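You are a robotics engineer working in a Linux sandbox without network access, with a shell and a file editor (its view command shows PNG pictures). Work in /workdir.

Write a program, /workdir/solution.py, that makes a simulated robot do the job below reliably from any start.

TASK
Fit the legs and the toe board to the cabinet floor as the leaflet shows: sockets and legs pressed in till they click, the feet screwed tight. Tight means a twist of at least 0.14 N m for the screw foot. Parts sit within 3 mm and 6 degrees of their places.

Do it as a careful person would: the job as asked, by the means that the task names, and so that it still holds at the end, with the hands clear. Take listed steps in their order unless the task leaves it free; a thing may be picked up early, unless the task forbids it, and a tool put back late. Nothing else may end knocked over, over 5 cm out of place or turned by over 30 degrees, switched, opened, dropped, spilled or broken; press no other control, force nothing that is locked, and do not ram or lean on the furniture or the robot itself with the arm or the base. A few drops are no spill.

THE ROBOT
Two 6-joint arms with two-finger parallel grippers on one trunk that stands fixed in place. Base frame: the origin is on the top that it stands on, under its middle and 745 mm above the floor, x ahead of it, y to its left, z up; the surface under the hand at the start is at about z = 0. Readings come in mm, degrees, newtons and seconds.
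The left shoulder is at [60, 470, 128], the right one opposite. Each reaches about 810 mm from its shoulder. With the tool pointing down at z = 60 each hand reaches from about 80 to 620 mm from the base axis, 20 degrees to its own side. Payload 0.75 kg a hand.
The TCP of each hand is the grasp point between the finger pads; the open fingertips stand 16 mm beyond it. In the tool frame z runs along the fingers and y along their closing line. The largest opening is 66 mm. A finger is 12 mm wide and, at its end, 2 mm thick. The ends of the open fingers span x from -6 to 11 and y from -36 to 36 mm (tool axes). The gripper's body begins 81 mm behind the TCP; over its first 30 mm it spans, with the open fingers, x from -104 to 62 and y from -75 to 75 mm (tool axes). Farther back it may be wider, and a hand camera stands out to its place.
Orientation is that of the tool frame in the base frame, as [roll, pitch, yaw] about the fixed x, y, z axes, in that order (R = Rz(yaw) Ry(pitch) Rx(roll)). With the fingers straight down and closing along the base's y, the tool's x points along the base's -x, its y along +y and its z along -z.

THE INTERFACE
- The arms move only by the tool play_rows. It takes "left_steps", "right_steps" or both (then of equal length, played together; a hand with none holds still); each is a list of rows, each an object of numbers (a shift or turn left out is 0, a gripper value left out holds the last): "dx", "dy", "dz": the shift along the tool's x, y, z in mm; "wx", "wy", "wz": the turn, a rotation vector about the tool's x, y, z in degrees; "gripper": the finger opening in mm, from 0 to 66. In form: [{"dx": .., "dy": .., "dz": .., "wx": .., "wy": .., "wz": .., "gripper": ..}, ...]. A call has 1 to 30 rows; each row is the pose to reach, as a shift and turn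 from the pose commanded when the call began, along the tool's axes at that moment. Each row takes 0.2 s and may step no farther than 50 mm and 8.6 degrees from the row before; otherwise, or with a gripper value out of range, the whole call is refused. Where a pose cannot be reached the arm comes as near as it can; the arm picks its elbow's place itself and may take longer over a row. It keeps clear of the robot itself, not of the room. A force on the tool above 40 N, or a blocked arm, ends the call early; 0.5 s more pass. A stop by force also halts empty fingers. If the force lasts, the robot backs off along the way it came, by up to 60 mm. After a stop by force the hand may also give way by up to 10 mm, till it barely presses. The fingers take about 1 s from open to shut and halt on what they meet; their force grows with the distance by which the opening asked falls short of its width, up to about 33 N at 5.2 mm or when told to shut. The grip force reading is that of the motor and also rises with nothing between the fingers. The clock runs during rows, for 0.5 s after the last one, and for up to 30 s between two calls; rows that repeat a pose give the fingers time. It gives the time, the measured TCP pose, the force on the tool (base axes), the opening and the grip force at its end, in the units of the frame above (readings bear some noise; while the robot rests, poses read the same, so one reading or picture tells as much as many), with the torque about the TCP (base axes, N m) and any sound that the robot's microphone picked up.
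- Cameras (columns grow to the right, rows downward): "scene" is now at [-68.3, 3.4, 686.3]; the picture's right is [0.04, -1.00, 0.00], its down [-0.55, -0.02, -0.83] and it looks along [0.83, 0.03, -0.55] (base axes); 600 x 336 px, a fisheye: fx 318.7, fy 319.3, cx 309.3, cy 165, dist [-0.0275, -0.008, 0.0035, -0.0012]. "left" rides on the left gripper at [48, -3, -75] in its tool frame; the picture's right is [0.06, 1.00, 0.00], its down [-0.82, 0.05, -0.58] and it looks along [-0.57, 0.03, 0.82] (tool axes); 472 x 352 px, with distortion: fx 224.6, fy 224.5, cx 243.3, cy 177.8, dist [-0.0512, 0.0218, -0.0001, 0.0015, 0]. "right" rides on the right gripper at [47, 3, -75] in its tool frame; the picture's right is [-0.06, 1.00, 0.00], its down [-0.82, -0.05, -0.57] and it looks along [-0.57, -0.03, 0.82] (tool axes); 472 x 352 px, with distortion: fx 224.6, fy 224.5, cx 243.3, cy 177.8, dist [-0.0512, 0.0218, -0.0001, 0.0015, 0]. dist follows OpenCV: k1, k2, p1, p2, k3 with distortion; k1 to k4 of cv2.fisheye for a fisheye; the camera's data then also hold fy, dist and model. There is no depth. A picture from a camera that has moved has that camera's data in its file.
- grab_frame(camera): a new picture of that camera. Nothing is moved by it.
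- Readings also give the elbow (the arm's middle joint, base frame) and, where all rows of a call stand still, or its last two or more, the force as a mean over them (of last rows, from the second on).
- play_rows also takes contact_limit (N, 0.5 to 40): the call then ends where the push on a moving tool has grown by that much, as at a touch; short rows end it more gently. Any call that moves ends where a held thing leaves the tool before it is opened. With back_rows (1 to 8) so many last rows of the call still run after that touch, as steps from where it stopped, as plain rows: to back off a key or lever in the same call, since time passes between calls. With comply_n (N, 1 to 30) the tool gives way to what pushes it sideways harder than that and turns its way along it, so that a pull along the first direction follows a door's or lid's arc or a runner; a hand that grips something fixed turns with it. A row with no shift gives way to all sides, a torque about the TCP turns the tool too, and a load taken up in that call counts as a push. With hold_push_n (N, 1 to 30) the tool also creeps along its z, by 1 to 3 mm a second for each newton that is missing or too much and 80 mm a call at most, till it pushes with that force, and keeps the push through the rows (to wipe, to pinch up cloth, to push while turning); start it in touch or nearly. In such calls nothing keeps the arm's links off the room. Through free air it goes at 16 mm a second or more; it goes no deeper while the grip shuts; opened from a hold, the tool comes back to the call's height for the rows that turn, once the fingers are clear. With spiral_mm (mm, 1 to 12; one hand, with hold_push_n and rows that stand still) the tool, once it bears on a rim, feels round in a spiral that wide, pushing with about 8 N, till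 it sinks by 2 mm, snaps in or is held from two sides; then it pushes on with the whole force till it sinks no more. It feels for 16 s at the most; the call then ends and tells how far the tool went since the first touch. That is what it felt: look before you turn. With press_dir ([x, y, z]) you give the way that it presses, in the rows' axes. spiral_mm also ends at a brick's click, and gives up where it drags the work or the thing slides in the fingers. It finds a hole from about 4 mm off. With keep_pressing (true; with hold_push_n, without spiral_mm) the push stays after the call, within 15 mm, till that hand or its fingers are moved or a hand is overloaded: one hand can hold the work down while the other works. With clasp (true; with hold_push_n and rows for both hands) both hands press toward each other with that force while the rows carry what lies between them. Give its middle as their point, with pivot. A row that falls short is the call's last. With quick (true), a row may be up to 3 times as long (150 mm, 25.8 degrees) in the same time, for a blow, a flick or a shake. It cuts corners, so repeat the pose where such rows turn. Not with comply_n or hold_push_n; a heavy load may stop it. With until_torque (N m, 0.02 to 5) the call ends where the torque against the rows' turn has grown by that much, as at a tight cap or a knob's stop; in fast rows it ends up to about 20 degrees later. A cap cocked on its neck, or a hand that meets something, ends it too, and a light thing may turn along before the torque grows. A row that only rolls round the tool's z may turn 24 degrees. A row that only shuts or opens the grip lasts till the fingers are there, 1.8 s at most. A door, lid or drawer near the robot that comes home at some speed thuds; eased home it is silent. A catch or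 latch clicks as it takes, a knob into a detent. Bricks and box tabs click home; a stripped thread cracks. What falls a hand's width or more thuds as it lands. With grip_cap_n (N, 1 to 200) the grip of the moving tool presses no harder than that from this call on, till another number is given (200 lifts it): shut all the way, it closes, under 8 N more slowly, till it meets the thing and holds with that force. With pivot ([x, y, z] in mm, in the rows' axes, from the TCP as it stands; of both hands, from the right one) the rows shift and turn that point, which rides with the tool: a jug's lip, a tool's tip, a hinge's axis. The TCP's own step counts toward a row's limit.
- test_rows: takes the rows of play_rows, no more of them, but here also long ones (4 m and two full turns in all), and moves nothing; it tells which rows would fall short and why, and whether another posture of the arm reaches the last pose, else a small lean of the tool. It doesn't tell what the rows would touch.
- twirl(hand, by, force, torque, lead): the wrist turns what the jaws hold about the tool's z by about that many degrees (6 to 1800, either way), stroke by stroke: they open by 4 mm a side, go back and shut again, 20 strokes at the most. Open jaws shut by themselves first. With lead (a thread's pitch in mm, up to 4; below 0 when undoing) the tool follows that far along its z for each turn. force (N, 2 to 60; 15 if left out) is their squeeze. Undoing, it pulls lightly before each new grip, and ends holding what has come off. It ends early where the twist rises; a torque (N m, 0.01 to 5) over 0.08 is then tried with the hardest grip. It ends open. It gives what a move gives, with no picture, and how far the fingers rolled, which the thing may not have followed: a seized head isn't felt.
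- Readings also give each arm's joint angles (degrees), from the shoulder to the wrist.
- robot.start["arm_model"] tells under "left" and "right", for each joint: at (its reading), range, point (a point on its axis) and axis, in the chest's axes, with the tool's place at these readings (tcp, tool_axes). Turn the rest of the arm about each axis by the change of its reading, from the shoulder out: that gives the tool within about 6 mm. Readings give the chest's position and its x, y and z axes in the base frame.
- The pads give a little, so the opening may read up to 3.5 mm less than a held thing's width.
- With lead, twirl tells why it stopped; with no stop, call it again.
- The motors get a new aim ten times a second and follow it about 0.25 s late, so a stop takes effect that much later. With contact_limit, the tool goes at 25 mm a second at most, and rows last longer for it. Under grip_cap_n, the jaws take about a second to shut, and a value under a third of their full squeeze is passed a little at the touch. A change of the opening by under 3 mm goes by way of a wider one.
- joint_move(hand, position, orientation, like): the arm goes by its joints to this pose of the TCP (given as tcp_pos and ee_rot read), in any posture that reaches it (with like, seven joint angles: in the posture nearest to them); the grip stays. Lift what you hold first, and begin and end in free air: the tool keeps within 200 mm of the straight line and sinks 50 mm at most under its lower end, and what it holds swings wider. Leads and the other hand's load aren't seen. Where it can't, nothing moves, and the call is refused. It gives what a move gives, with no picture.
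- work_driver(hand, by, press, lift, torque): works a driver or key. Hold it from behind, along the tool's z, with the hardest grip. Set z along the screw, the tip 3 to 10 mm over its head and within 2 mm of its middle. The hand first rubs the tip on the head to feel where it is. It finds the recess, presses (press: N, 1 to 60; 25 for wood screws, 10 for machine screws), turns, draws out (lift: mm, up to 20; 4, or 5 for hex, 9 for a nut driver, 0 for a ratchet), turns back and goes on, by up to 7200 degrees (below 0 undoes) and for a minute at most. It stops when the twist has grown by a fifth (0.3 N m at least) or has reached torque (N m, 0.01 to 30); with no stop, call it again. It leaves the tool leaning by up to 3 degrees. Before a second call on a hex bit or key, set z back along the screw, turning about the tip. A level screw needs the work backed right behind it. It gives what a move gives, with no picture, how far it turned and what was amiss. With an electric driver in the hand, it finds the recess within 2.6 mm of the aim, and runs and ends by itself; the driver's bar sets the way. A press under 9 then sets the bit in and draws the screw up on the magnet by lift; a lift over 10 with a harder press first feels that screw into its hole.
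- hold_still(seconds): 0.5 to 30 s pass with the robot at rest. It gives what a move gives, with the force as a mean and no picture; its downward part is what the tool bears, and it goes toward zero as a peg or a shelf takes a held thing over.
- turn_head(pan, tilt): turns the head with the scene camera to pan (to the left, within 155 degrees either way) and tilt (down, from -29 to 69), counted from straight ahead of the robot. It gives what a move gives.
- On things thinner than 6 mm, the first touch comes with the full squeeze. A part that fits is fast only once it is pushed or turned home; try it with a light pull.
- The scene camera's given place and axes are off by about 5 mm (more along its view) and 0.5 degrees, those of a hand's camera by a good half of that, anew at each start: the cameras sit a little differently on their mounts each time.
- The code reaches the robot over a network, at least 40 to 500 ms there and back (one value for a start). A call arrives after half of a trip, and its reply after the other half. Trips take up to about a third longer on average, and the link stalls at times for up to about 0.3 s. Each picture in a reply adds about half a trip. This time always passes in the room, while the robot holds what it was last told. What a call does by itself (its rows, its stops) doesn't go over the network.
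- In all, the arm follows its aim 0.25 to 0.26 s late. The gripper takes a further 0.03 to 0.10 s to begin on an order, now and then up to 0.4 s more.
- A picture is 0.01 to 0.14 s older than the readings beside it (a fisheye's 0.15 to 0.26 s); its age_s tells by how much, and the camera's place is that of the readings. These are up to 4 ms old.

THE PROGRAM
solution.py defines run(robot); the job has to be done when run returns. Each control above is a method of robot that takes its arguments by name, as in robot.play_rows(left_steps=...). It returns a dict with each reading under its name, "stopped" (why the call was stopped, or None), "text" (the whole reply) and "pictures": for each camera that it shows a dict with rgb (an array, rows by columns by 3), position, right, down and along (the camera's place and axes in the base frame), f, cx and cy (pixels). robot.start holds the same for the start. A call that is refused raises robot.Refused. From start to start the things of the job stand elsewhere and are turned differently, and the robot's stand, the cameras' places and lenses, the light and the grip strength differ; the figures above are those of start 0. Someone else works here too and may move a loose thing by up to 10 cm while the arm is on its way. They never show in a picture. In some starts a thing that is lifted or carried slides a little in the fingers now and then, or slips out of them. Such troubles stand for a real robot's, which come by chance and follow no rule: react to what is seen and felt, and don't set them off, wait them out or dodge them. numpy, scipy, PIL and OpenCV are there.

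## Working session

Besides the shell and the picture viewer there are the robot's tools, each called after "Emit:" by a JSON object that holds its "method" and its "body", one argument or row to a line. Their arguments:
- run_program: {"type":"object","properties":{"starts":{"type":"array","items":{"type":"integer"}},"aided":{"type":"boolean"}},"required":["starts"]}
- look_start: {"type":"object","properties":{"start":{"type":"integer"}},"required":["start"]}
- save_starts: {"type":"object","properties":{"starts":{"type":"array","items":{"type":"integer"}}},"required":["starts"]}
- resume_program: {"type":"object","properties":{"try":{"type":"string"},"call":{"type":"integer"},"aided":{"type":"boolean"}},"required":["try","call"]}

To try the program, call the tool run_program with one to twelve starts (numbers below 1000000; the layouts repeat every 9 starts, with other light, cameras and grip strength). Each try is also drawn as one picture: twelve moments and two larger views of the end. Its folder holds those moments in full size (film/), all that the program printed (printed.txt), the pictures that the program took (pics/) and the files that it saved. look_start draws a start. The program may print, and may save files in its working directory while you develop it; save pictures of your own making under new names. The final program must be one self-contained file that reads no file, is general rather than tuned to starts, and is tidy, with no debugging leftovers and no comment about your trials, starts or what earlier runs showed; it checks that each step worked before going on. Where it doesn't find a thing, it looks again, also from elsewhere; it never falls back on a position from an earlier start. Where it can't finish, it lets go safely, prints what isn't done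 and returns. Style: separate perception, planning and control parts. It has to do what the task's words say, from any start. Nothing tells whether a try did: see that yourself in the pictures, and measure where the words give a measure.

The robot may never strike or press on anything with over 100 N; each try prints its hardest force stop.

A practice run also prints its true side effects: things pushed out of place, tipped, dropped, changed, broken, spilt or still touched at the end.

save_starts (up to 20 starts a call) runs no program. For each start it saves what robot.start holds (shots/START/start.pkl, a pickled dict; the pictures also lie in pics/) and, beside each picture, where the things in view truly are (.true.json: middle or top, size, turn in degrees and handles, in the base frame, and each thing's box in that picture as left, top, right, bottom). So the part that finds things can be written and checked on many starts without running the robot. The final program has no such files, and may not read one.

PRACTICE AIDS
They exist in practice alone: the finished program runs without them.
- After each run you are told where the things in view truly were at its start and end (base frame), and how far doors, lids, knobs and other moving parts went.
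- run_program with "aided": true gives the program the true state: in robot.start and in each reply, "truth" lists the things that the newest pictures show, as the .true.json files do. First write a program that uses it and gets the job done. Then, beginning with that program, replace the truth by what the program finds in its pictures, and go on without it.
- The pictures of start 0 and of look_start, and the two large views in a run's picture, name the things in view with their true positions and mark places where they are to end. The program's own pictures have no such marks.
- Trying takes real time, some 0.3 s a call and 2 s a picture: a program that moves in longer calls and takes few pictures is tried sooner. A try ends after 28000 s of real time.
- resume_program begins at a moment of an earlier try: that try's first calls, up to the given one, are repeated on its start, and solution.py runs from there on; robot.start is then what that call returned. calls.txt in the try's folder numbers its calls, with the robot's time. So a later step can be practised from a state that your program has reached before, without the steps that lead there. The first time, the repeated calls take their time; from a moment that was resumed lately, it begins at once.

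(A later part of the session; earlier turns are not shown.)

```bash
cd /workdir; cat src/f_kin.py src/g_plan.py
```

```text
# ======================================================================================
# Planning: an arm's kinematics, as read and as the hand camera shows them to be
# ======================================================================================

JOINTS = [0, 1, 3, 4, 5, 6]
LEVER = np.array([1, 1, 1, 200, 200, 200.0])  # weighs turns against shifts


def dot(a, b):
    return (a * b).sum(-1)


def mix(a, b, angle):
    return a * np.cos(angle)[..., None] + b * np.sin(angle)[..., None]


class Chain:
    """Waist, shoulder, elbow and a ball wrist. Joint angles and poses may come in arrays.

    errors holds the joints' offsets, a twist of the tool and a twist of the shoulder; cov is their covariance.
    """

    FIRST_DOUBT = np.r_[np.radians([1.5, 0.7, 0.7, 3.5, 3.5, 3.5]), spread(3.5, 1.0), spread(8, 0.6)]
    DRIFT = np.r_[np.zeros(6), spread(0.2, 0.12), spread(0.5, 0.0)]

    def __init__(self, start, hand):
        model = start["arm_model"][hand]
        shoulder, elbow, wrist = np.array(model["point"])[[1, 3, 5]]
        self.shoulder = shoulder + start["chest position"]
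        self.upper, self.fore, self.reach = np.linalg.norm([elbow - shoulder, wrist - elbow, model["tcp"] - wrist], axis=1)
        self.bend = math.radians(model["at"][3]) - math.acos(unit(elbow - shoulder) @ unit(wrist - elbow))
        self.errors, self.cov = np.zeros(18), np.diag(self.FIRST_DOUBT ** 2)

    def links(self, q):
        """The tool's pose as the robot reads it, and each joint's point and axis."""
        waist, lift, fold, twist, pitch, roll = np.moveaxis(q, -1, 0)
        out, side = mix(AHEAD, LEFT, -waist), mix(LEFT, AHEAD, waist)
        fore, under = mix(UP, out, lift + fold), mix(out, -UP, lift + fold)
        elbow = self.shoulder + self.upper * mix(UP, out, lift + self.bend)
        wrist = elbow + self.fore * fore
        hinge = mix(side, under, twist)
        z = mix(fore, mix(under, -side, twist), pitch)
        y = mix(hinge, np.cross(hinge, z), roll)
        T = np.zeros(z.shape[:-1] + (4, 4))
        T[..., :3, :], T[..., 3, 3] = np.stack([np.cross(y, z), y, z, wrist + self.reach * z], -1), 1
        points = np.broadcast_arrays(self.shoulder, self.shoulder, elbow, wrist, wrist, wrist)
        return T, np.stack(points, -2), np.stack(np.broadcast_arrays(-UP, side, side, -fore, hinge, -z), -2)

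    def jacobian(self, q):
        T, points, axes = self.links(q)
        return T, np.vstack([np.cross(axes, T[:3, 3] - points).T, axes.T])

    def ends(self):
        base = nudged(pose(self.shoulder), self.errors[12:]) @ pose(-self.shoulder)
        return base, nudged(np.eye(4), self.errors[6:12])

    def tool(self, q):
        """Where the tool truly is at the joint readings q."""
        base, tip = self.ends()
        return base @ self.links(q + self.errors[:6])[0] @ tip

    def solve(self, T):
        """The joint readings, elbow up, at which the tool truly is at T; NaN where it is out of reach."""
        base, tip = self.ends()
        T = inverse(base) @ T @ inverse(tip)
        y, z = T[..., :3, 1], T[..., :3, 2]
        wrist = T[..., :3, 3] - self.reach * z - self.shoulder
        span, waist = np.linalg.norm(wrist, axis=-1), -np.arctan2(wrist[..., 1], wrist[..., 0])
        with np.errstate(invalid="ignore"):
            fold = self.bend + np.arccos((span ** 2 - self.upper ** 2 - self.fore ** 2) / (2 * self.upper * self.fore))
            rise = np.arccos((span ** 2 + self.upper ** 2 - self.fore ** 2) / (2 * self.upper * span))
        lift = np.arccos(wrist[..., 2] / span) - rise - self.bend
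        out, side = mix(AHEAD, LEFT, -waist), mix(LEFT, AHEAD, waist)
        fore, under = mix(UP, out, lift + fold), mix(out, -UP, lift + fold)
        twist, pitch = np.arctan2(-dot(z, side), dot(z, under)), np.arccos(np.clip(dot(z, fore), -1, 1))
        hinge = mix(side, under, twist)
        roll = np.arctan2(dot(y, np.cross(hinge, z)), dot(y, hinge))
        return np.stack([waist, lift, fold, twist, pitch, roll], -1) - self.errors[:6]

    def skeleton(self, q):
        """True places of the shoulder, the upper arm's knee, the elbow and the wrist."""
        q = q + self.errors[:6]
        points = self.links(q)[1][..., :4, :].copy()
        points[..., 1, :] += self.upper * math.cos(self.bend) * mix(UP, mix(AHEAD, LEFT, -q[..., 0]), q[..., 1])
        return apply(self.ends()[0], points)

    def slopes(self, q):
        T, J = self.jacobian(q + self.errors[:6])
        base = np.eye(6)
        base[:3, 3:] = np.cross(np.eye(3), T[:3, 3] - self.shoulder).T
        return np.hstack([J, np.kron(np.eye(2), T[:3, :3]), base])

    def tool_cov(self, q):
        H = self.slopes(q)
        return H @ self.cov @ H.T

    def drift(self, distance):
        self.cov += np.diag(self.DRIFT ** 2) * np.clip(distance / 150, 0.1, 1.0)

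    def learn(self, q, T, cov):
        """Takes in a fitted tool pose with its covariance; the fit began from tool(q) and tool_cov(q)."""
        before = self.tool_cov(q)
        gain = self.cov @ self.slopes(q).T @ np.linalg.inv(before)
        for _ in range(3):
            self.errors += gain @ gap(T, self.tool(q))
        self.cov -= gain @ (before - cov) @ gain.T

    def weight_torques(self, q):
        """About what gravity asks of each joint, in N m."""
        T, points, axes = self.links(q)
        elbow, wrist = points[2], points[4]
        middles = np.array([(self.shoulder + elbow) / 2, (2 * elbow + wrist) / 3, (elbow + 5 * wrist) / 6, T[:3, 3] - 115 * T[:3, 2]])
        masses = np.array([0.58, 0.36, 0.29, 0.65]) * (np.array([2, 3, 4, 6]) > np.arange(6)[:, None])
        arms = (masses[..., None] * (middles - points[:, None])).sum(1)
        return dot(np.cross(arms, -9.81e-3 * UP), axes)




# ======================================================================================
# Planning: what goes where, how to hold it, and which way to move
# ======================================================================================

PAD = np.array([3.5, 0, 10.0])  # the middle of the finger pads, in tool axes
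DOWNWARD = np.diag([-1.0, 1, -1])
OPEN = 66.0
# Balls along the upper arm, its knee and the forearm: (link, share of its length, radius).
LINK_BALLS = ([(0, share, 16) for share in np.arange(0.25, 0.9, 0.05)] + [(1, 0, 35), (1, 1, 35)]
              + [(2, share, 35) for share in np.arange(1, 8) / 7])


class Handling(typing.NamedTuple):
    pinch: float    # height of the pads over the part's origin
    under: float    # the same where the fingers come from below
    opening: float  # of the fingers that go round it
    rise: float     # how far the hand goes straight up from a grasp
    seat: float     # height of the origin over the panel when it is put in
    entry: float    # how much higher it is when it first touches
    tip: float      # height over the origin of what touches first
    host: str       # what it goes into


HANDLING = {
    "socket": Handling(15.5, 2, OPEN, 32, 0, PEG, -PEG, "panel"),
    "leg": Handling(45, 30, 54, 42, SOCKET_FLOOR, SOCKET_HEIGHT - SOCKET_FLOOR, 0, "socket"),
    "clip": Handling(9, 1, 62, 30, SOCKET_HEIGHT, 46, 0, "leg"),
    "foot": Handling(7.5, 1.5, 64, 34, 83, 8, -STEM, "leg"),
    "board": Handling(62, 18, 40, 40, SOCKET_HEIGHT + CHANNEL_FLOOR, CHANNEL_LIP - CHANNEL_FLOOR, 0, "clip"),
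}
TIGHT_SEAT, PITCH, TURNS = 74.5, 3.0, 3.0
HOVER = 12.0
NEAR_HOLES = (0, 1)
PLACES = {"socket": (2, 0, 3, 1), "leg": (3, 1, 2, 0), "clip": NEAR_HOLES, "foot": (3, 1, 2, 0), "board": (0,)}
WORK_AREA = ((-260, -560), (210, 530))  # round the panel, in its axes
# A clip that is stood on its channel tips over onto its ring.
TIPPING = {"clip": turned(np.eye(4), attitude(RESTS["clip"][0]), np.array([-34, 0, -CHANNEL_DROP]))}


class Scene:
    """What is known to be where. fitted holds the parts that are in, by kind and hole; trace is where one was lost."""

    def __init__(self):
        self.jig, self.easels, self.parts, self.fitted, self.trace = [], [], [], {}, None

    @property
    def frame(self):
        return self.jig[0].T

    def things(self, *left_out):
        return [thing for thing in self.jig + self.easels + self.parts if thing not in left_out]

    def landmarks(self):
        return self.jig + list(self.fitted.values())

    def loose(self):
        return [part for part in self.parts if part not in self.fitted.values()]

    def free(self):
        """The loose parts that are not half in a seat either."""
        return [part for part in self.loose()
                if not any(half_in(part, seat) for kind, seat in self.vacancies() if kind == part.kind)]

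    def missing(self):
        lacking = {kind: len(holes) - sum(part.kind == kind for part in self.parts) for kind, holes in PLACES.items()}
        return {kind: count for kind, count in lacking.items() if count > 0}

    def forget(self, part):
        self.parts, self.trace = [other for other in self.parts if other is not part], part.middle
        self.fitted = {place: other for place, other in self.fitted.items() if other is not part}

    def hosts(self, kind, hole):
        """The parts that a part goes into or over; None for those that are not in yet."""
        holes = NEAR_HOLES if kind == "board" else [hole]
        return [self.fitted.get((HANDLING[kind].host, hole)) for hole in holes if kind != "socket"]

    def seat(self, kind, hole):
        x, y = HOLES[hole]
        if kind == "board":
            x, y = x + CHANNEL_X, 0
        return self.frame @ pose((x, y, HANDLING[kind].seat))

    def vacancies(self):
        """Kinds and poses of the seats that are ready to take a part."""
        return [(kind, self.seat(kind, hole)) for kind, holes in PLACES.items() for hole in holes
                if (kind, hole) not in self.fitted and all(self.hosts(kind, hole))]

    def work_area(self):
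        corners = apply(self.frame, [(*xy, 0) for xy in itertools.product(*zip(*WORK_AREA))])[:, :2]
        return corners.min(0), corners.max(0)

    def hiding_places(self):
        """Points all over the work area, beginning where a part was last lost."""
        grid = np.array(list(itertools.product(*(np.arange(a + 70, b, 150) for a, b in zip(*self.work_area())))))
        near = self.frame[:2, 3] if self.trace is None else self.trace[:2]
        grid = np.vstack([near, grid[np.argsort(np.linalg.norm(grid - near, axis=1))]])
        return list(np.c_[grid, np.full(len(grid), self.frame[2, 3])])


def half_in(part, seat):
    """Whether a part has entered a seat, however far."""
    x, y, z = apply(inverse(seat), part.p)
    return math.hypot(x, y / 8 if part.kind == "board" else y) < 7 and z < HANDLING[part.kind].entry - 2 and lean_of(part.T) < 0.3


def turn_to(part, seat):
    """The least turn about the vertical that sets a part the way of its seat."""
    return 0.0 if part.kind in ROUND else wrap(yaw_of(seat) - yaw_of(part.T), 2 * math.pi / len(twins(part.kind)))


def misplacement(part, seat):
    """How far a part is off its seat: mm across the panel, along it and up, and degrees about the vertical."""
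    point = part.shape.middle * UP
    x, y, z = apply(inverse(seat), apply(part.T, point)) - point
    return np.array([abs(x), abs(y), max(z, 0), math.degrees(abs(turn_to(part, seat)))])


def lined_up(target, hosts):
    """A part's pose at its seat, shifted to where the mouths of its hosts truly are."""
    if len(hosts) == 2:
        left, right = (apply(inverse(target), apply(host.T, (CHANNEL_X, 0, RING))) for host in hosts)
        return target @ pose(((left[0] + right[0]) / 2, 0, 0), rot_z(math.atan((right[0] - left[0]) / (left[1] - right[1]))))
    for host in hosts:
        target = shifted(target, (apply(host.T, host.shape.high[2] * UP) - target[:3, 3]) * [1, 1, 0])
    return target


def leaning(point, azimuth, tilt):
    """The tool's pose with its pads at a point, the fingers tilted from straight down toward an azimuth."""
    return pose(point, rot_z(azimuth) @ rot([0, -tilt, 0]) @ DOWNWARD) @ pose(-PAD)


def twins(kind):
    """The turns that leave a part as it was."""
    count = 36 if kind in ROUND else 2 if kind == "board" else 1
    return np.array([pose(R=rot_z(2 * math.pi * i / count)) for i in range(count)])


def grasps(kind):
    """Tool poses in the part's frame, one of each family of twins."""
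    azimuths = {"clip": [a + b for a in (0, 180) for b in range(-40, 41, 10)], "board": [90]}.get(kind, [0])
    handling, tilts = HANDLING[kind], np.radians(np.arange(-150, 151, 6))
    found = [leaning((handling.pinch if abs(tilt) < 1.6 else handling.under) * UP, azimuth, tilt)
             for azimuth in np.radians(azimuths) for tilt in tilts]
    if kind == "clip":  # one that lies on its side is taken by the wall of its ring
        found += [pose((0, 0, RING / 2), rot([side, 0, 0])) @ leaning(17 * UP, azimuth, tilt)
                  for side in (-math.pi / 2, math.pi / 2) for azimuth in (0, math.pi) for tilt in tilts[np.abs(tilts) < 1.4]]
    return np.array(found)


def hand_balls(opening):
    """Middles, in tool axes, and radii of balls that outline the hand."""
    sections = [(16, -1.5, 8.4, 0, 2, -3), (4, -6, 11, 1, 7, 0), (-8, -10, 13, 2.5, 12, 0), (-21, -15, 16, 4, 18, 0),
                (-40, -22, 26, 6, 30, 0), (-60, -29, 26, 7, 36, 0)]
    balls = [(x, side * (opening / 2 + y), z, radius) for z, back, front, inner, outer, radius in sections
             for x in (back, front) for y in (inner, outer) for side in (1, -1)]
    balls += [(x, y, -81, 2) for x in np.linspace(-104, 62, 6) for y in np.linspace(-75, 75, 5)]
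    balls += [(x, y, -111, 2) for x in (-104, 62) for y in (-75, 0, 75)]
    balls = np.array(balls + [(50, 0, -77, 15), (0, 0, -145, 45)], float)
    return balls[:, :3], balls[:, 3]


def arm_balls(chain, q, opening, load=()):
    """Middles and radii of balls that outline the arm, the hand and a load given as points in tool axes."""
    middles, radii = hand_balls(opening)
    middles, T, joints = np.vstack([middles, *load]), chain.tool(q), chain.skeleton(q)
    hand = middles @ T[..., :3, :3].swapaxes(-1, -2) + T[..., None, :3, 3]
    links = [joints[..., i, :] + share * (joints[..., i + 1, :] - joints[..., i, :]) for i, share, _ in LINK_BALLS]
    radii = np.r_[radii, np.zeros(len(middles) - len(radii)), [radius for _, _, radius in LINK_BALLS]]
    return np.concatenate([hand, np.stack(links, -2)], -2), radii


def clearance(middles, radii, things, enough=30.0):
    """The least distance, up to enough, from each set of balls to the things."""
    points, radii = middles.reshape(-1, 3), np.broadcast_to(radii, middles.shape[:-1]).ravel()
    room = np.full(len(points), enough)
    for thing in things:
        skin = thing.skin
        near = np.flatnonzero(points[:, 2] - radii < skin[:, 2].max() + enough)
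        excess = np.maximum(skin.min(0) - points[near], points[near] - skin.max(0)).max(1)
        near = near[excess - radii[near] < enough]
        room[near] = np.minimum(room[near], thing.distance(points[near]) - radii[near])
    return room.reshape(middles.shape[:-1]).min(-1)


def ramp(value, least, ample):
    """A cost that is infinite below least (or for NaN), 1 there, and 0 from ample on."""
    return np.where(value >= least, (np.maximum(ample - value, 0) / (ample - least)) ** 2, np.inf)


def strain(chain, q):
    """How awkward postures are: near a stretched elbow, a straight wrist or the end of a joint's range."""
    _, lift, fold, twist, pitch, roll = np.moveaxis(np.degrees(q), -1, 0)
    return (ramp(fold - math.degrees(chain.bend), 20, 38) + ramp(pitch, 19, 34) + ramp(-pitch, -118, -100)
            + ramp(-lift, -66, -58) + ramp(-np.abs(twist), -130, -10) + ramp(-np.abs(roll), -165, -20))


def effort(chain, tools, opening, things, rise=0.0):
    """The cost of bringing the tool to each pose from straight above; infinite where it cannot be done."""
    heights = np.linspace(0, rise, 3 if rise else 1)
    q = chain.solve(np.stack([pose(h * UP) @ tools for h in heights], -3))
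    cost = strain(chain, q).mean(-1) + 0.6 * (1 + tools[..., 2, 2])
    possible = np.isfinite(cost)
    if possible.any():
        cost[possible] += 1.5 * ramp(clearance(*arm_balls(chain, q[possible], opening), things).min(-1), 4, 20)
    return cost


class Move(typing.NamedTuple):
    """One arm takes a part with the tool at grasp, in the part's frame, and brings it to the pose target."""
    cost: float
    hand: str
    part: Thing
    grasp: np.ndarray
    target: np.ndarray
    last: bool


class Planner:
    """Chooses hands, grasps and ways. cameras holds for each hand a view that is placed in the tool's frame."""

    REGRASP = 3.0  # the cost of setting a part down on the way

    def __init__(self, scene, chains, cameras):
        self.scene, self.chains, self.cameras = scene, chains, cameras

    def costs(self, hand, part, T, choice, seated=False):
        """For the part at T, the cost of each grasp of a choice (rows) on each of the part's twins (columns)."""
        handling = HANDLING[part.kind]
        tools = T @ twins(part.kind)[None] @ choice[:, None]
        level = (np.abs(tools[..., 2, 1]) < 0.5) & (tools[..., 2, 2] < -0.25)
        cost = np.full(level.shape, np.inf)
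        things = self.scene.things(part) + [Thing(part.kind, part.shape, T)]
        rise = handling.entry + HOVER if seated else handling.rise
        cost[level] = effort(self.chains[hand], tools[level], handling.opening, things, rise)
        return cost + 10 * tools[..., 2, 1] ** 2

    def stopovers(self, part, lying=False):
        """Poses in which the part can be set down on the panel, between the arms."""
        rests = [rest for rest in RESTS[part.kind] if 45 < abs(rest[0]) < 135] if lying else [(0, 0)]
        yaws = range(0, 360, 45) if lying else [0] if part.kind in ROUND else (-15, 0, 15, 30)
        others, poses = [thing for thing in self.scene.parts if thing is not part], []
        for x, y in ((-70, 0), (-60, -35), (-60, 35), (-15, 0), (-5, -50), (-5, 50), (35, 0)):
            for rest, yaw in itertools.product(rests, yaws):
                R = attitude(rest, math.radians(yaw))
                T = self.scene.frame @ pose((x, y, stand_height(part.kind, R)), R)
                if clearance(apply(T, part.shape.skin), 0, others) > 15:
                    poses.append(T)
        return [] if lying and part.kind == "board" else poses

    def first_move(self, parts, seat):
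        """The first move of the cheapest way to bring one of the parts to the seat, or None."""
        model, choice, turns = parts[0], grasps(parts[0].kind), twins(parts[0].kind)

        def weighed(part, T, seated=False):
            return part, T, {hand: self.costs(hand, part, T, choice, seated) for hand in self.chains}

        def best_move(sources, targets):
            moves = []
            for (part, _, here), (rest, (_, T, there)), hand in itertools.product(sources, targets, self.chains):
                cost = here[hand].min(1) + there[hand].min(1) + rest
                i = cost.argmin()
                take, leave = turns[here[hand][i].argmin()], turns[there[hand][i].argmin()]
                moves.append(Move(cost[i], hand, part, take @ choice[i], T @ leave @ inverse(take), rest == 0))
            return min(moves, key=lambda move: move.cost)

        sources, targets = [weighed(part, part.T) for part in parts], [(0, weighed(model, seat, True))]
        move = best_move(sources, targets)
        for lying, ample in ((False, self.REGRASP + 1.5), (True, 1e9), (False, 1e9)):
            if move.cost > (1e9 if model.kind == "board" else ample):
                further = []
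                for T in self.stopovers(model, lying):
                    put = weighed(model, T)
                    left = weighed(model, T @ TIPPING[model.kind]) if model.kind in TIPPING and not lying else put
                    further.append((best_move([left], targets).cost + self.REGRASP, put))
                targets += further
                move = best_move(sources, targets)
        return move if np.isfinite(move.cost) else None

    def next_move(self, kind, seat):
        """The first move toward filling a seat. Parts that lie on the panel are in the way, so they go first."""
        parts = [part for part in self.scene.free() if part.kind == kind]
        for group in ([part for part in parts if self.scene.jig[0].distance(part.skin).min() < 4], parts):
            move = self.first_move(group, seat) if group else None
            if move:
                return move
        raise Trouble(f"no {kind} can be brought to its place")

    def nudge(self, part, seat):
        """The move that brings a part that has entered its seat home, or as far round as one grip allows."""
        choice = grasps(part.kind)
        for share in (1, 0.5, 0.25, 0):
            target = pose((*seat[:2, 3], min(seat[2, 3], part.p[2])), rot_z(yaw_of(part.T) + share * turn_to(part, seat)))
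            moves = []
            for hand in self.chains:
                cost = self.costs(hand, part, part.T, choice) + self.costs(hand, part, target, choice)
                i, j = np.unravel_index(cost.argmin(), cost.shape)
                moves.append(Move(cost[i, j], hand, part, twins(part.kind)[j] @ choice[i], target, True))
            move = min(moves, key=lambda move: move.cost)
            if np.isfinite(move.cost):
                return move
        raise Trouble(f"no hand can grip the {part.kind} in its seat")

    def resting_place(self, hand, part, grasp):
        """The pose in which a held part is best set down."""
        for lying in (False, True):
            found = [(self.costs(hand, part, T, grasp[None])[0], T) for T in self.stopovers(part, lying)]
            cost, T = min(found, key=lambda option: option[0].min(), default=(np.full(1, np.inf), None))
            if np.isfinite(cost.min()):
                return T @ twins(part.kind)[cost.argmin()]
        raise Trouble(f"there is no place to set the {part.kind} down")

    def viewpoints(self, points, subject=None, idle=()):
        """Hands and tool poses that show the points to a hand camera: the best first, each from another side."""
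        middle, others, found = points.mean(0), self.scene.things(subject), []
        tools = np.array([leaning(middle, azimuth, tilt) @ pose(PAD - np.array(place))
                          for place in ((5, 0, 85), (-15, 0, 140), (-70, 0, 150))
                          for tilt in np.radians([0, 16, 32, 48]) for azimuth in np.radians(np.arange(0, 360, 30))])
        for hand, camera in self.cameras.items():
            costs = effort(self.chains[hand], tools, OPEN, self.scene.things()) + (hand in idle)
            for cost, tool in zip(costs[np.isfinite(costs)], tools[np.isfinite(costs)]):
                eye = apply(tool, camera.T[:3, 3])
                distances = np.linalg.norm(points - eye, axis=1)
                shown = camera.shows(camera.project(apply(inverse(tool), points)), 12)
                shown &= cast(others, eye, unit(points - eye))[0] > distances - 3
                found.append((cost + 7 * (1 - shown.mean()) + distances.mean() / 120, unit(eye - middle), hand, tool))
        chosen = []
        for _, side, hand, tool in sorted(found, key=lambda view: view[0]):
            if all(side @ other < 0.93 for other, _, _ in chosen):
                chosen.append((side, hand, tool))
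        return [(hand, tool) for _, hand, tool in chosen]

    def route(self, hand, start, goal, opening, things, load=(), lowest=0.0):
        """Joint readings from start to the tool pose goal: up by the shoulder as far as needed, across and down."""
        chain = self.chains[hand]
        ends = np.array([start, chain.solve(goal)])
        if not np.isfinite(ends).all():
            raise Trouble(f"the {hand} arm cannot reach {goal[:3, 3].round()}")
        places, routes = chain.tool(ends)[:, :3, 3], []
        for height in (0, 90, 110, 130, 150, 175, 200, 240, 290, 350):
            raised = ends.copy()
            raised[:, 1] -= np.maximum(max(height, lowest) - places[:, 2], 0) / np.hypot(*(places - chain.shoulder)[:, :2].T)
            path = spaced(chain, [ends[0], *raised, ends[1]], 12)
            room = clearance(*arm_balls(chain, path, opening, load), things)
            gone = 12 * np.arange(len(path))
            wanted = np.minimum(22, np.minimum(room[0] + 0.15 * gone, room[-1] + 0.15 * gone[::-1]) - 2)
            routes.append(((room - wanted).min(), room.min() - min(room[0], 3), [*raised, ends[1]]))
            if routes[-1][0] >= 0:
                break
        _, spare, corners = max(routes, key=lambda route: min(route[0], 0))
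        if spare < -1:
            raise Trouble(f"no clear way for the {hand} arm to {goal[:3, 3].round()}")
        return spaced(chain, [start, *corners], 30)

    def strokes(self, part, T):
        """The best way to turn a round part at T about its axis: the hand, its tilt and its range of azimuths."""
        azimuths, tilts = np.radians(np.arange(-180, 181, 5)), np.radians(np.arange(0, 67, 6))
        handling, ways = HANDLING[part.kind], []
        for hand, chain in self.chains.items():
            point = apply(T, handling.pinch * UP)
            toward = math.atan2(*(point - chain.shoulder)[1::-1])
            tools = np.array([[leaning(point, toward + azimuth, tilt) for azimuth in azimuths] for tilt in tilts])
            cost = effort(chain, tools, handling.opening, self.scene.things(part), 10)
            for tilt, costs in zip(tilts, cost):
                for fine, run in itertools.groupby(zip(azimuths, costs), key=lambda step: step[1] < 2.6):
                    run = np.array(list(run))
                    if fine and len(run) > 4:
                        worth = (run[-1, 0] - run[0, 0]) / (1 + 0.3 * run[:, 1].mean())
                        ways.append((worth, hand, tilt, toward + run[-1, 0], toward + run[0, 0]))
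        if not ways:
            raise Trouble(f"no hand can turn the {part.kind}")
        return max(ways)[1:]


def spaced(chain, corners, stride):
    """Postures along straight joint moves between the corners, the tool about a stride from one to the next."""
    path = []
    for a, b in zip(corners, corners[1:]):
        step = gap(chain.tool(b), chain.tool(a))
        length = max(np.linalg.norm(step[:3]), 260 * np.linalg.norm(step[3:]), 150 * np.abs(b - a).max())
        path += list(np.linspace(a, b, 1 + math.ceil(length / stride - 0.01))[1:])
    return np.array(path or corners[-1:])
```

```bash
cd /workdir; cat src/h_arm.py src/j_job.py
```

```text
# ======================================================================================
# Control: one arm
# ======================================================================================

EMPTY = 4.0  # shut fingers that read less hold nothing


class Arm:
    """Moves an arm to true poses. aim holds the commanded joint angles, which lead the read ones (q) by sag and friction.

    load is the part in the fingers, hold its pose in the tool's frame, and spread their opening when last open.
    """

    SAG = np.radians([0.22, 0.2, 0.22, 0.9, 0.45, 5.0])  # per N m
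    PLAY = np.radians([0.085, 0.115, 0.1, 0.13, 0.18, 0.08])
    PLAY_UNDER_LOAD = np.radians([0, 0.1, 0.08, 0, 0, 0])  # per N m

    def __init__(self, robot, hand):
        self.robot, self.hand = robot, hand
        self.chain = Chain(robot.start, hand)
        self.signs = np.ones(6) if hand == "left" else np.array([-1, 1, 1, -1, 1, -1])
        self.load, self.hold, self.sounds = None, None, []
        self.take(robot.start)
        self.aim, self.in_step = self.q.copy(), False
        self.bias, self.heading = np.zeros((2, 6)), np.zeros(6, int)
        self.camera = View(robot.start["pictures"][hand])
        self.read_mount = self.mount = self.camera.T = inverse(self.read_pose) @ self.camera.T
        mask_fingers(self.camera, self.mount, OPEN)
        self.seen_at, self.spread = None, OPEN

    @property
    def T(self):
        return self.chain.tool(self.q)

    def take(self, reply):
        hand = self.hand
        self.opening, self.stopped = reply[hand + "_grip_width"], reply.get("stopped")
        self.force, self.moment = np.array(reply[hand + "_wrist_force"]), np.array(reply[hand + "_moment"])
        angles = Rotation.from_euler("xyz", reply[hand + "_ee_rot"], degrees=True)
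        self.read_pose = pose(reply[hand + "_tcp_pos"], angles.as_matrix())
        self.q = self.sharpened(self.signs * np.radians(reply[hand + "_joint angles"])[JOINTS], self.read_pose)
        if reply.get("heard"):
            self.sounds.append(str(reply["heard"]))
        if self.load is not None:
            self.load.T = self.T @ self.hold

    def twist(self):
        """The torque about the upright through the pads, in N m; the joints' friction is in it."""
        return (self.moment - np.cross(self.T[:3, :3] @ PAD, self.force) / 1000)[2]

    def heard(self, *words):
        return any(word in sound for word in words for sound in self.sounds)

    def sharpened(self, q, T):
        """The rounded joint readings q, brought into line with the read pose T."""
        now, J = self.chain.jacobian(q)
        J = J * LEVER[:, None]
        return q + np.linalg.solve(J.T @ J + 900 * np.eye(6), J.T @ (gap(T, now) * LEVER))

    def lag(self, q, heading):
        """Reading minus command for joints that come to rest at q; heading is 1 for those that rose, else 0."""
        load = self.chain.weight_torques(q)
        play = self.PLAY + self.PLAY_UNDER_LOAD * np.abs(load)
        return self.SAG * load + (1 - 2 * heading) * play + self.bias[heading, np.arange(6)]

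    def yielding(self, q, force):
        """How much the commands must lead the readings for the tool to push with a force."""
        return self.SAG * (self.chain.jacobian(q)[1][:3].T @ force) / 1000

    def paced(self, aims):
        """The commands, with more between them wherever a row would be too long."""
        rows, waiting = [self.aim], list(aims)[::-1]
        while waiting:
            step = gap(self.chain.links(waiting[-1])[0], self.chain.links(rows[-1])[0])
            if np.linalg.norm(step[:3]) > 46 or np.linalg.norm(step[3:]) > math.radians(8.3):
                waiting.append((rows[-1] + waiting[-1]) / 2)
            else:
                rows.append(waiting.pop())
        return rows[1:]

    def send(self, aims, grip=None):
        """Plays commanded joint angles as rows. A stop is a trouble, as is a load that is gone."""
        aims, self.spread = self.paced(aims), grip or self.spread
        for first in range(0, len(aims), 30):
            origin, rows = inverse(self.chain.links(self.aim)[0]), []
            for aim in aims[first:first + 30]:
                step = origin @ self.chain.links(aim)[0]
                values = np.r_[step[:3, 3], np.degrees(rot_log(step[:3, :3]))].round(4).tolist()
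                rows.append(dict(zip(("dx", "dy", "dz", "wx", "wy", "wz"), values)))
                if grip is not None:
                    rows[-1]["gripper"] = float(grip)
            try:
                self.take(self.robot.play_rows(**{self.hand + "_steps": rows}))
            except self.robot.Refused as refusal:
                self.in_step = False
                raise Trouble(f"the {self.hand} arm refused a move: {refusal}") from None
            self.aim = aims[first + len(rows) - 1].copy()
            if self.stopped:
                self.aim, self.in_step = self.q.copy(), False
                raise Trouble(f"the {self.hand} arm {self.stopped}")
            if self.load is not None and self.opening < EMPTY:
                raise Trouble(f"the {self.load.kind} has slipped out of the {self.hand} hand")

    def ease_to(self, aim, rows=3):
        self.send([*np.linspace(self.aim, aim, rows + 1)[1:], aim])

    def follow(self, path, grip=None, rest=1, force=None):
        """Takes the joints through the readings in path, pushing with a force. In free air it learns how they lag."""
        aims, expected = [self.aim], self.q
        for q in path:
            moving = np.abs(q - expected) > 3e-4
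            self.heading = np.where(moving, q > expected, self.heading).astype(int)
            aim = q - self.lag(q, self.heading)
            aims.append(np.where(moving, aim, aims[-1]) if force is None else aim + self.yielding(q, force))
            expected = np.where(moving, q, expected)
        far = np.abs(path[-1] - self.q) > 0.02
        self.send(aims[1:] + aims[-1:] * rest, grip)
        if force is None and rest and self.in_step:
            self.bias[self.heading, np.arange(6)] += 0.15 * far * np.clip(self.q - path[-1], -0.01, 0.01)

    def postures(self, poses):
        path = self.chain.solve(np.array(poses))
        if not np.isfinite(path).all():
            raise Trouble(f"the {self.hand} arm cannot reach {poses[-1][:3, 3].round()}")
        return path

    def line(self, start, goal, stride):
        twist = gap(goal, start)
        count = 1 + int(max(np.linalg.norm(twist[:3]), 230 * np.linalg.norm(twist[3:])) / stride)
        return list(self.postures([nudged(start, twist * (i + 1) / count) for i in range(count)]))

    def glide(self, goal, stride=10.0, rest=1):
        self.follow(self.line(self.T, goal, stride), rest=rest)

    def settle(self, goal, across, height, point=PAD, tries=4):
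        """Corrects the arm till a point of the tool is near enough to where it is at the goal."""
        for _ in range(tries):
            miss = apply(goal, point) - apply(self.T, point)
            if np.hypot(*miss[:2]) < across and abs(miss[2]) < height:
                break
            if miss[2] > height:
                above = shifted(goal, 7 * UP)
                self.follow(self.line(self.T, above, 6) + self.line(above, shifted(goal, 0.5 * UP), 3))
            else:
                miss[2] *= miss[2] < -height / 2
                J = self.chain.jacobian(self.q)[1]
                self.ease_to(self.aim + np.linalg.solve(J.T @ (J * LEVER[:, None] ** 2) + 400 * np.eye(6), J[:3].T @ miss), 1)

    def bear(self, goal, push, rows=3):
        """Commands the tool down to the goal, and beyond by as much as makes it push with so many newtons."""
        q, deeper = self.postures([goal, shifted(goal, -5 * UP)])
        self.heading = (deeper > q).astype(int)
        lag = self.lag(q, self.heading)
        lag[[0, 3, 5]] = (self.SAG * self.chain.weight_torques(q))[[0, 3, 5]]
        self.ease_to(q - lag + self.yielding(q, -push * UP), rows)

    def relax(self):
        """Takes all push off the tool."""
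        self.ease_to(self.q - self.SAG * self.chain.weight_torques(self.q))

    def shut(self):
        self.send([self.aim] * 2, 0)

    def open(self):
        self.load = None
        self.send([self.aim] * 2, self.spread)

    def resync(self):
        """In free air, commands the pose where the arm rests, so that the command is known again after a stop."""
        T, like = self.chain.links(self.q)[0], np.insert(np.degrees(self.q * self.signs), 2, 0.0)
        angles = Rotation.from_matrix(T[:3, :3]).as_euler("xyz", degrees=True)
        self.aim = self.q.copy()
        try:
            self.take(self.robot.joint_move(hand=self.hand, position=T[:3, 3].tolist(), orientation=angles.tolist(),
                                            like=like.tolist()))
            self.in_step = not self.stopped
        except self.robot.Refused:
            self.in_step = False

    def picture(self):
        """A picture of the hand camera, placed where the kinematics put it."""
        view = View(self.robot.grab_frame(camera=self.hand)["pictures"][self.hand])
        self.q = self.sharpened(self.q, view.T @ inverse(self.read_mount))
        view.T = self.T @ self.mount
        mask_fingers(view, self.mount, self.opening)
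        return view

    def set_mount(self, mount):
        """Takes a better mount of the camera, and keeps the camera where it was known to be."""
        tip = self.chain.ends()[1] @ self.mount @ inverse(mount)
        self.chain.errors[6:12], self.mount = gap(tip, np.eye(4)), mount

    def look(self, scene, free=(), draws=1000):
        """Fits a new picture to the landmarks and the free things. A good fit also corrects the kinematics."""
        view, T = self.picture(), self.T
        self.chain.drift(1e3 if self.seen_at is None else np.linalg.norm(gap(T, self.seen_at) * LEVER))
        self.seen_at = T
        wanted = scene.landmarks() + list(free)
        fit = Fit(view, scene.things(), self.chain.tool_cov(self.q), free, wanted, T[:3, 3]).solve(draws)
        if fit.support() > 0.4:
            self.chain.learn(self.q, view.T @ inverse(self.mount), fit.cov[:6, :6])
        return fit


# ======================================================================================
# The job, in the leaflet's order
# ======================================================================================

STEPS = ([("fit", kind, hole) for kind in ("socket", "leg", "clip") for hole in PLACES[kind]]
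         + [("tighten", "foot", hole) for hole in PLACES["foot"]] + [("fit", "board", 0)]
         + [("align", kind, hole) for kind in ("foot", "board") for hole in PLACES[kind]])
CORNERS = ("near left", "near right", "far left", "far right")
ATTEMPTS = 5
ALLOWED = (3.0, 6.0)  # mm and degrees that a part may be off its place
# How far off a part is left without a nudge: mm across the panel, along it and up, and degrees.
WANTED = {"clip": (2.2, 2.2, 2.2, 2.2), "foot": (1.6, 1.6, 2.2, 6.0), "board": (2.8, 1.4, 2.0, 6.0)}


class Job:
    def __init__(self, robot):
        self.worker = Worker(robot)
        self.scene, self.planner = self.worker.scene, self.worker.planner
        self.troubled = False

    def prepare(self):
        self.worker.survey()
        for hand in ("left", "right"):
            self.worker.calibrate(hand)
        if self.scene.missing():
            self.worker.take_stock()

    def fit(self, kind, hole):
        worker, scene = self.worker, self.scene
        seat = scene.seat(kind, hole)
        for _ in range(5):
            if (kind, hole) in scene.fitted:
                return
            entered = [part for part in scene.loose() if part.kind == kind and half_in(part, seat)]
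            if entered:
                worker.reseat(entered[0], seat, hole)
            else:
                for near in NEAR_HOLES if kind == "board" else ():
                    self.align("clip", near)
                move = self.planner.next_move(kind, seat)
                arm = worker.pick(move)
                if move.last:
                    worker.put_in(arm, move.target, hole)
                else:
                    worker.put_down(arm, move.target)
        raise Trouble(f"the {kind} does not get to its place")

    def tighten(self, kind, hole):
        self.fit(kind, hole)
        self.worker.screw(self.scene.fitted[kind, hole], self.scene.seat(kind, hole))

    def align(self, kind, hole):
        """Looks at a fitted part and shifts it till it sits well."""
        part, seat = self.scene.fitted[kind, hole], self.scene.seat(kind, hole)
        for tries_left in (3, 2, 1, 0):
            self.worker.regard(part)
            off = misplacement(part, seat)
            if (off < WANTED[kind]).all():
                return
            if tries_left:
                self.worker.reseat(part, seat, hole)
        if np.linalg.norm(off[:3]) > ALLOWED[0] or off[3] > ALLOWED[1]:
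            raise Trouble(f"the {kind} is {np.linalg.norm(off[:3]):.1f} mm and {off[3]:.1f} degrees off its place")

    def attempt(self, step, *arguments):
        """Does a step; after a trouble it frees the hands, takes stock and tries again. Tells whether it is done."""
        for _ in range(ATTEMPTS):
            try:
                if self.troubled:
                    self.worker.free_hands()
                    if arguments:
                        self.worker.take_stock()
                    self.troubled = False
                step(*arguments)
                return True
            except (Trouble, np.linalg.LinAlgError) as trouble:
                print(f"trouble: {trouble}")
                self.troubled = True
        return False

    def stand_clear(self):
        for arm in self.worker.arms.values():
            self.worker.park(arm)

    def run(self, steps=STEPS):
        undone = list(steps)
        if self.attempt(self.prepare):
            for verb, kind, hole in steps:
                if self.attempt(getattr(self, verb), kind, hole):
                    undone.remove((verb, kind, hole))
                elif (kind, hole) not in self.scene.fitted:
                    break
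        self.attempt(self.stand_clear)
        for verb, kind, hole in undone:
            print(f"not done: {verb} the {kind}" + (f" at the {CORNERS[hole]}" if kind != "board" else ""))
        if not undone:
            print("done: sockets, legs, clips, feet and toe board are fitted")


def run(robot):
    Job(robot).run()
```

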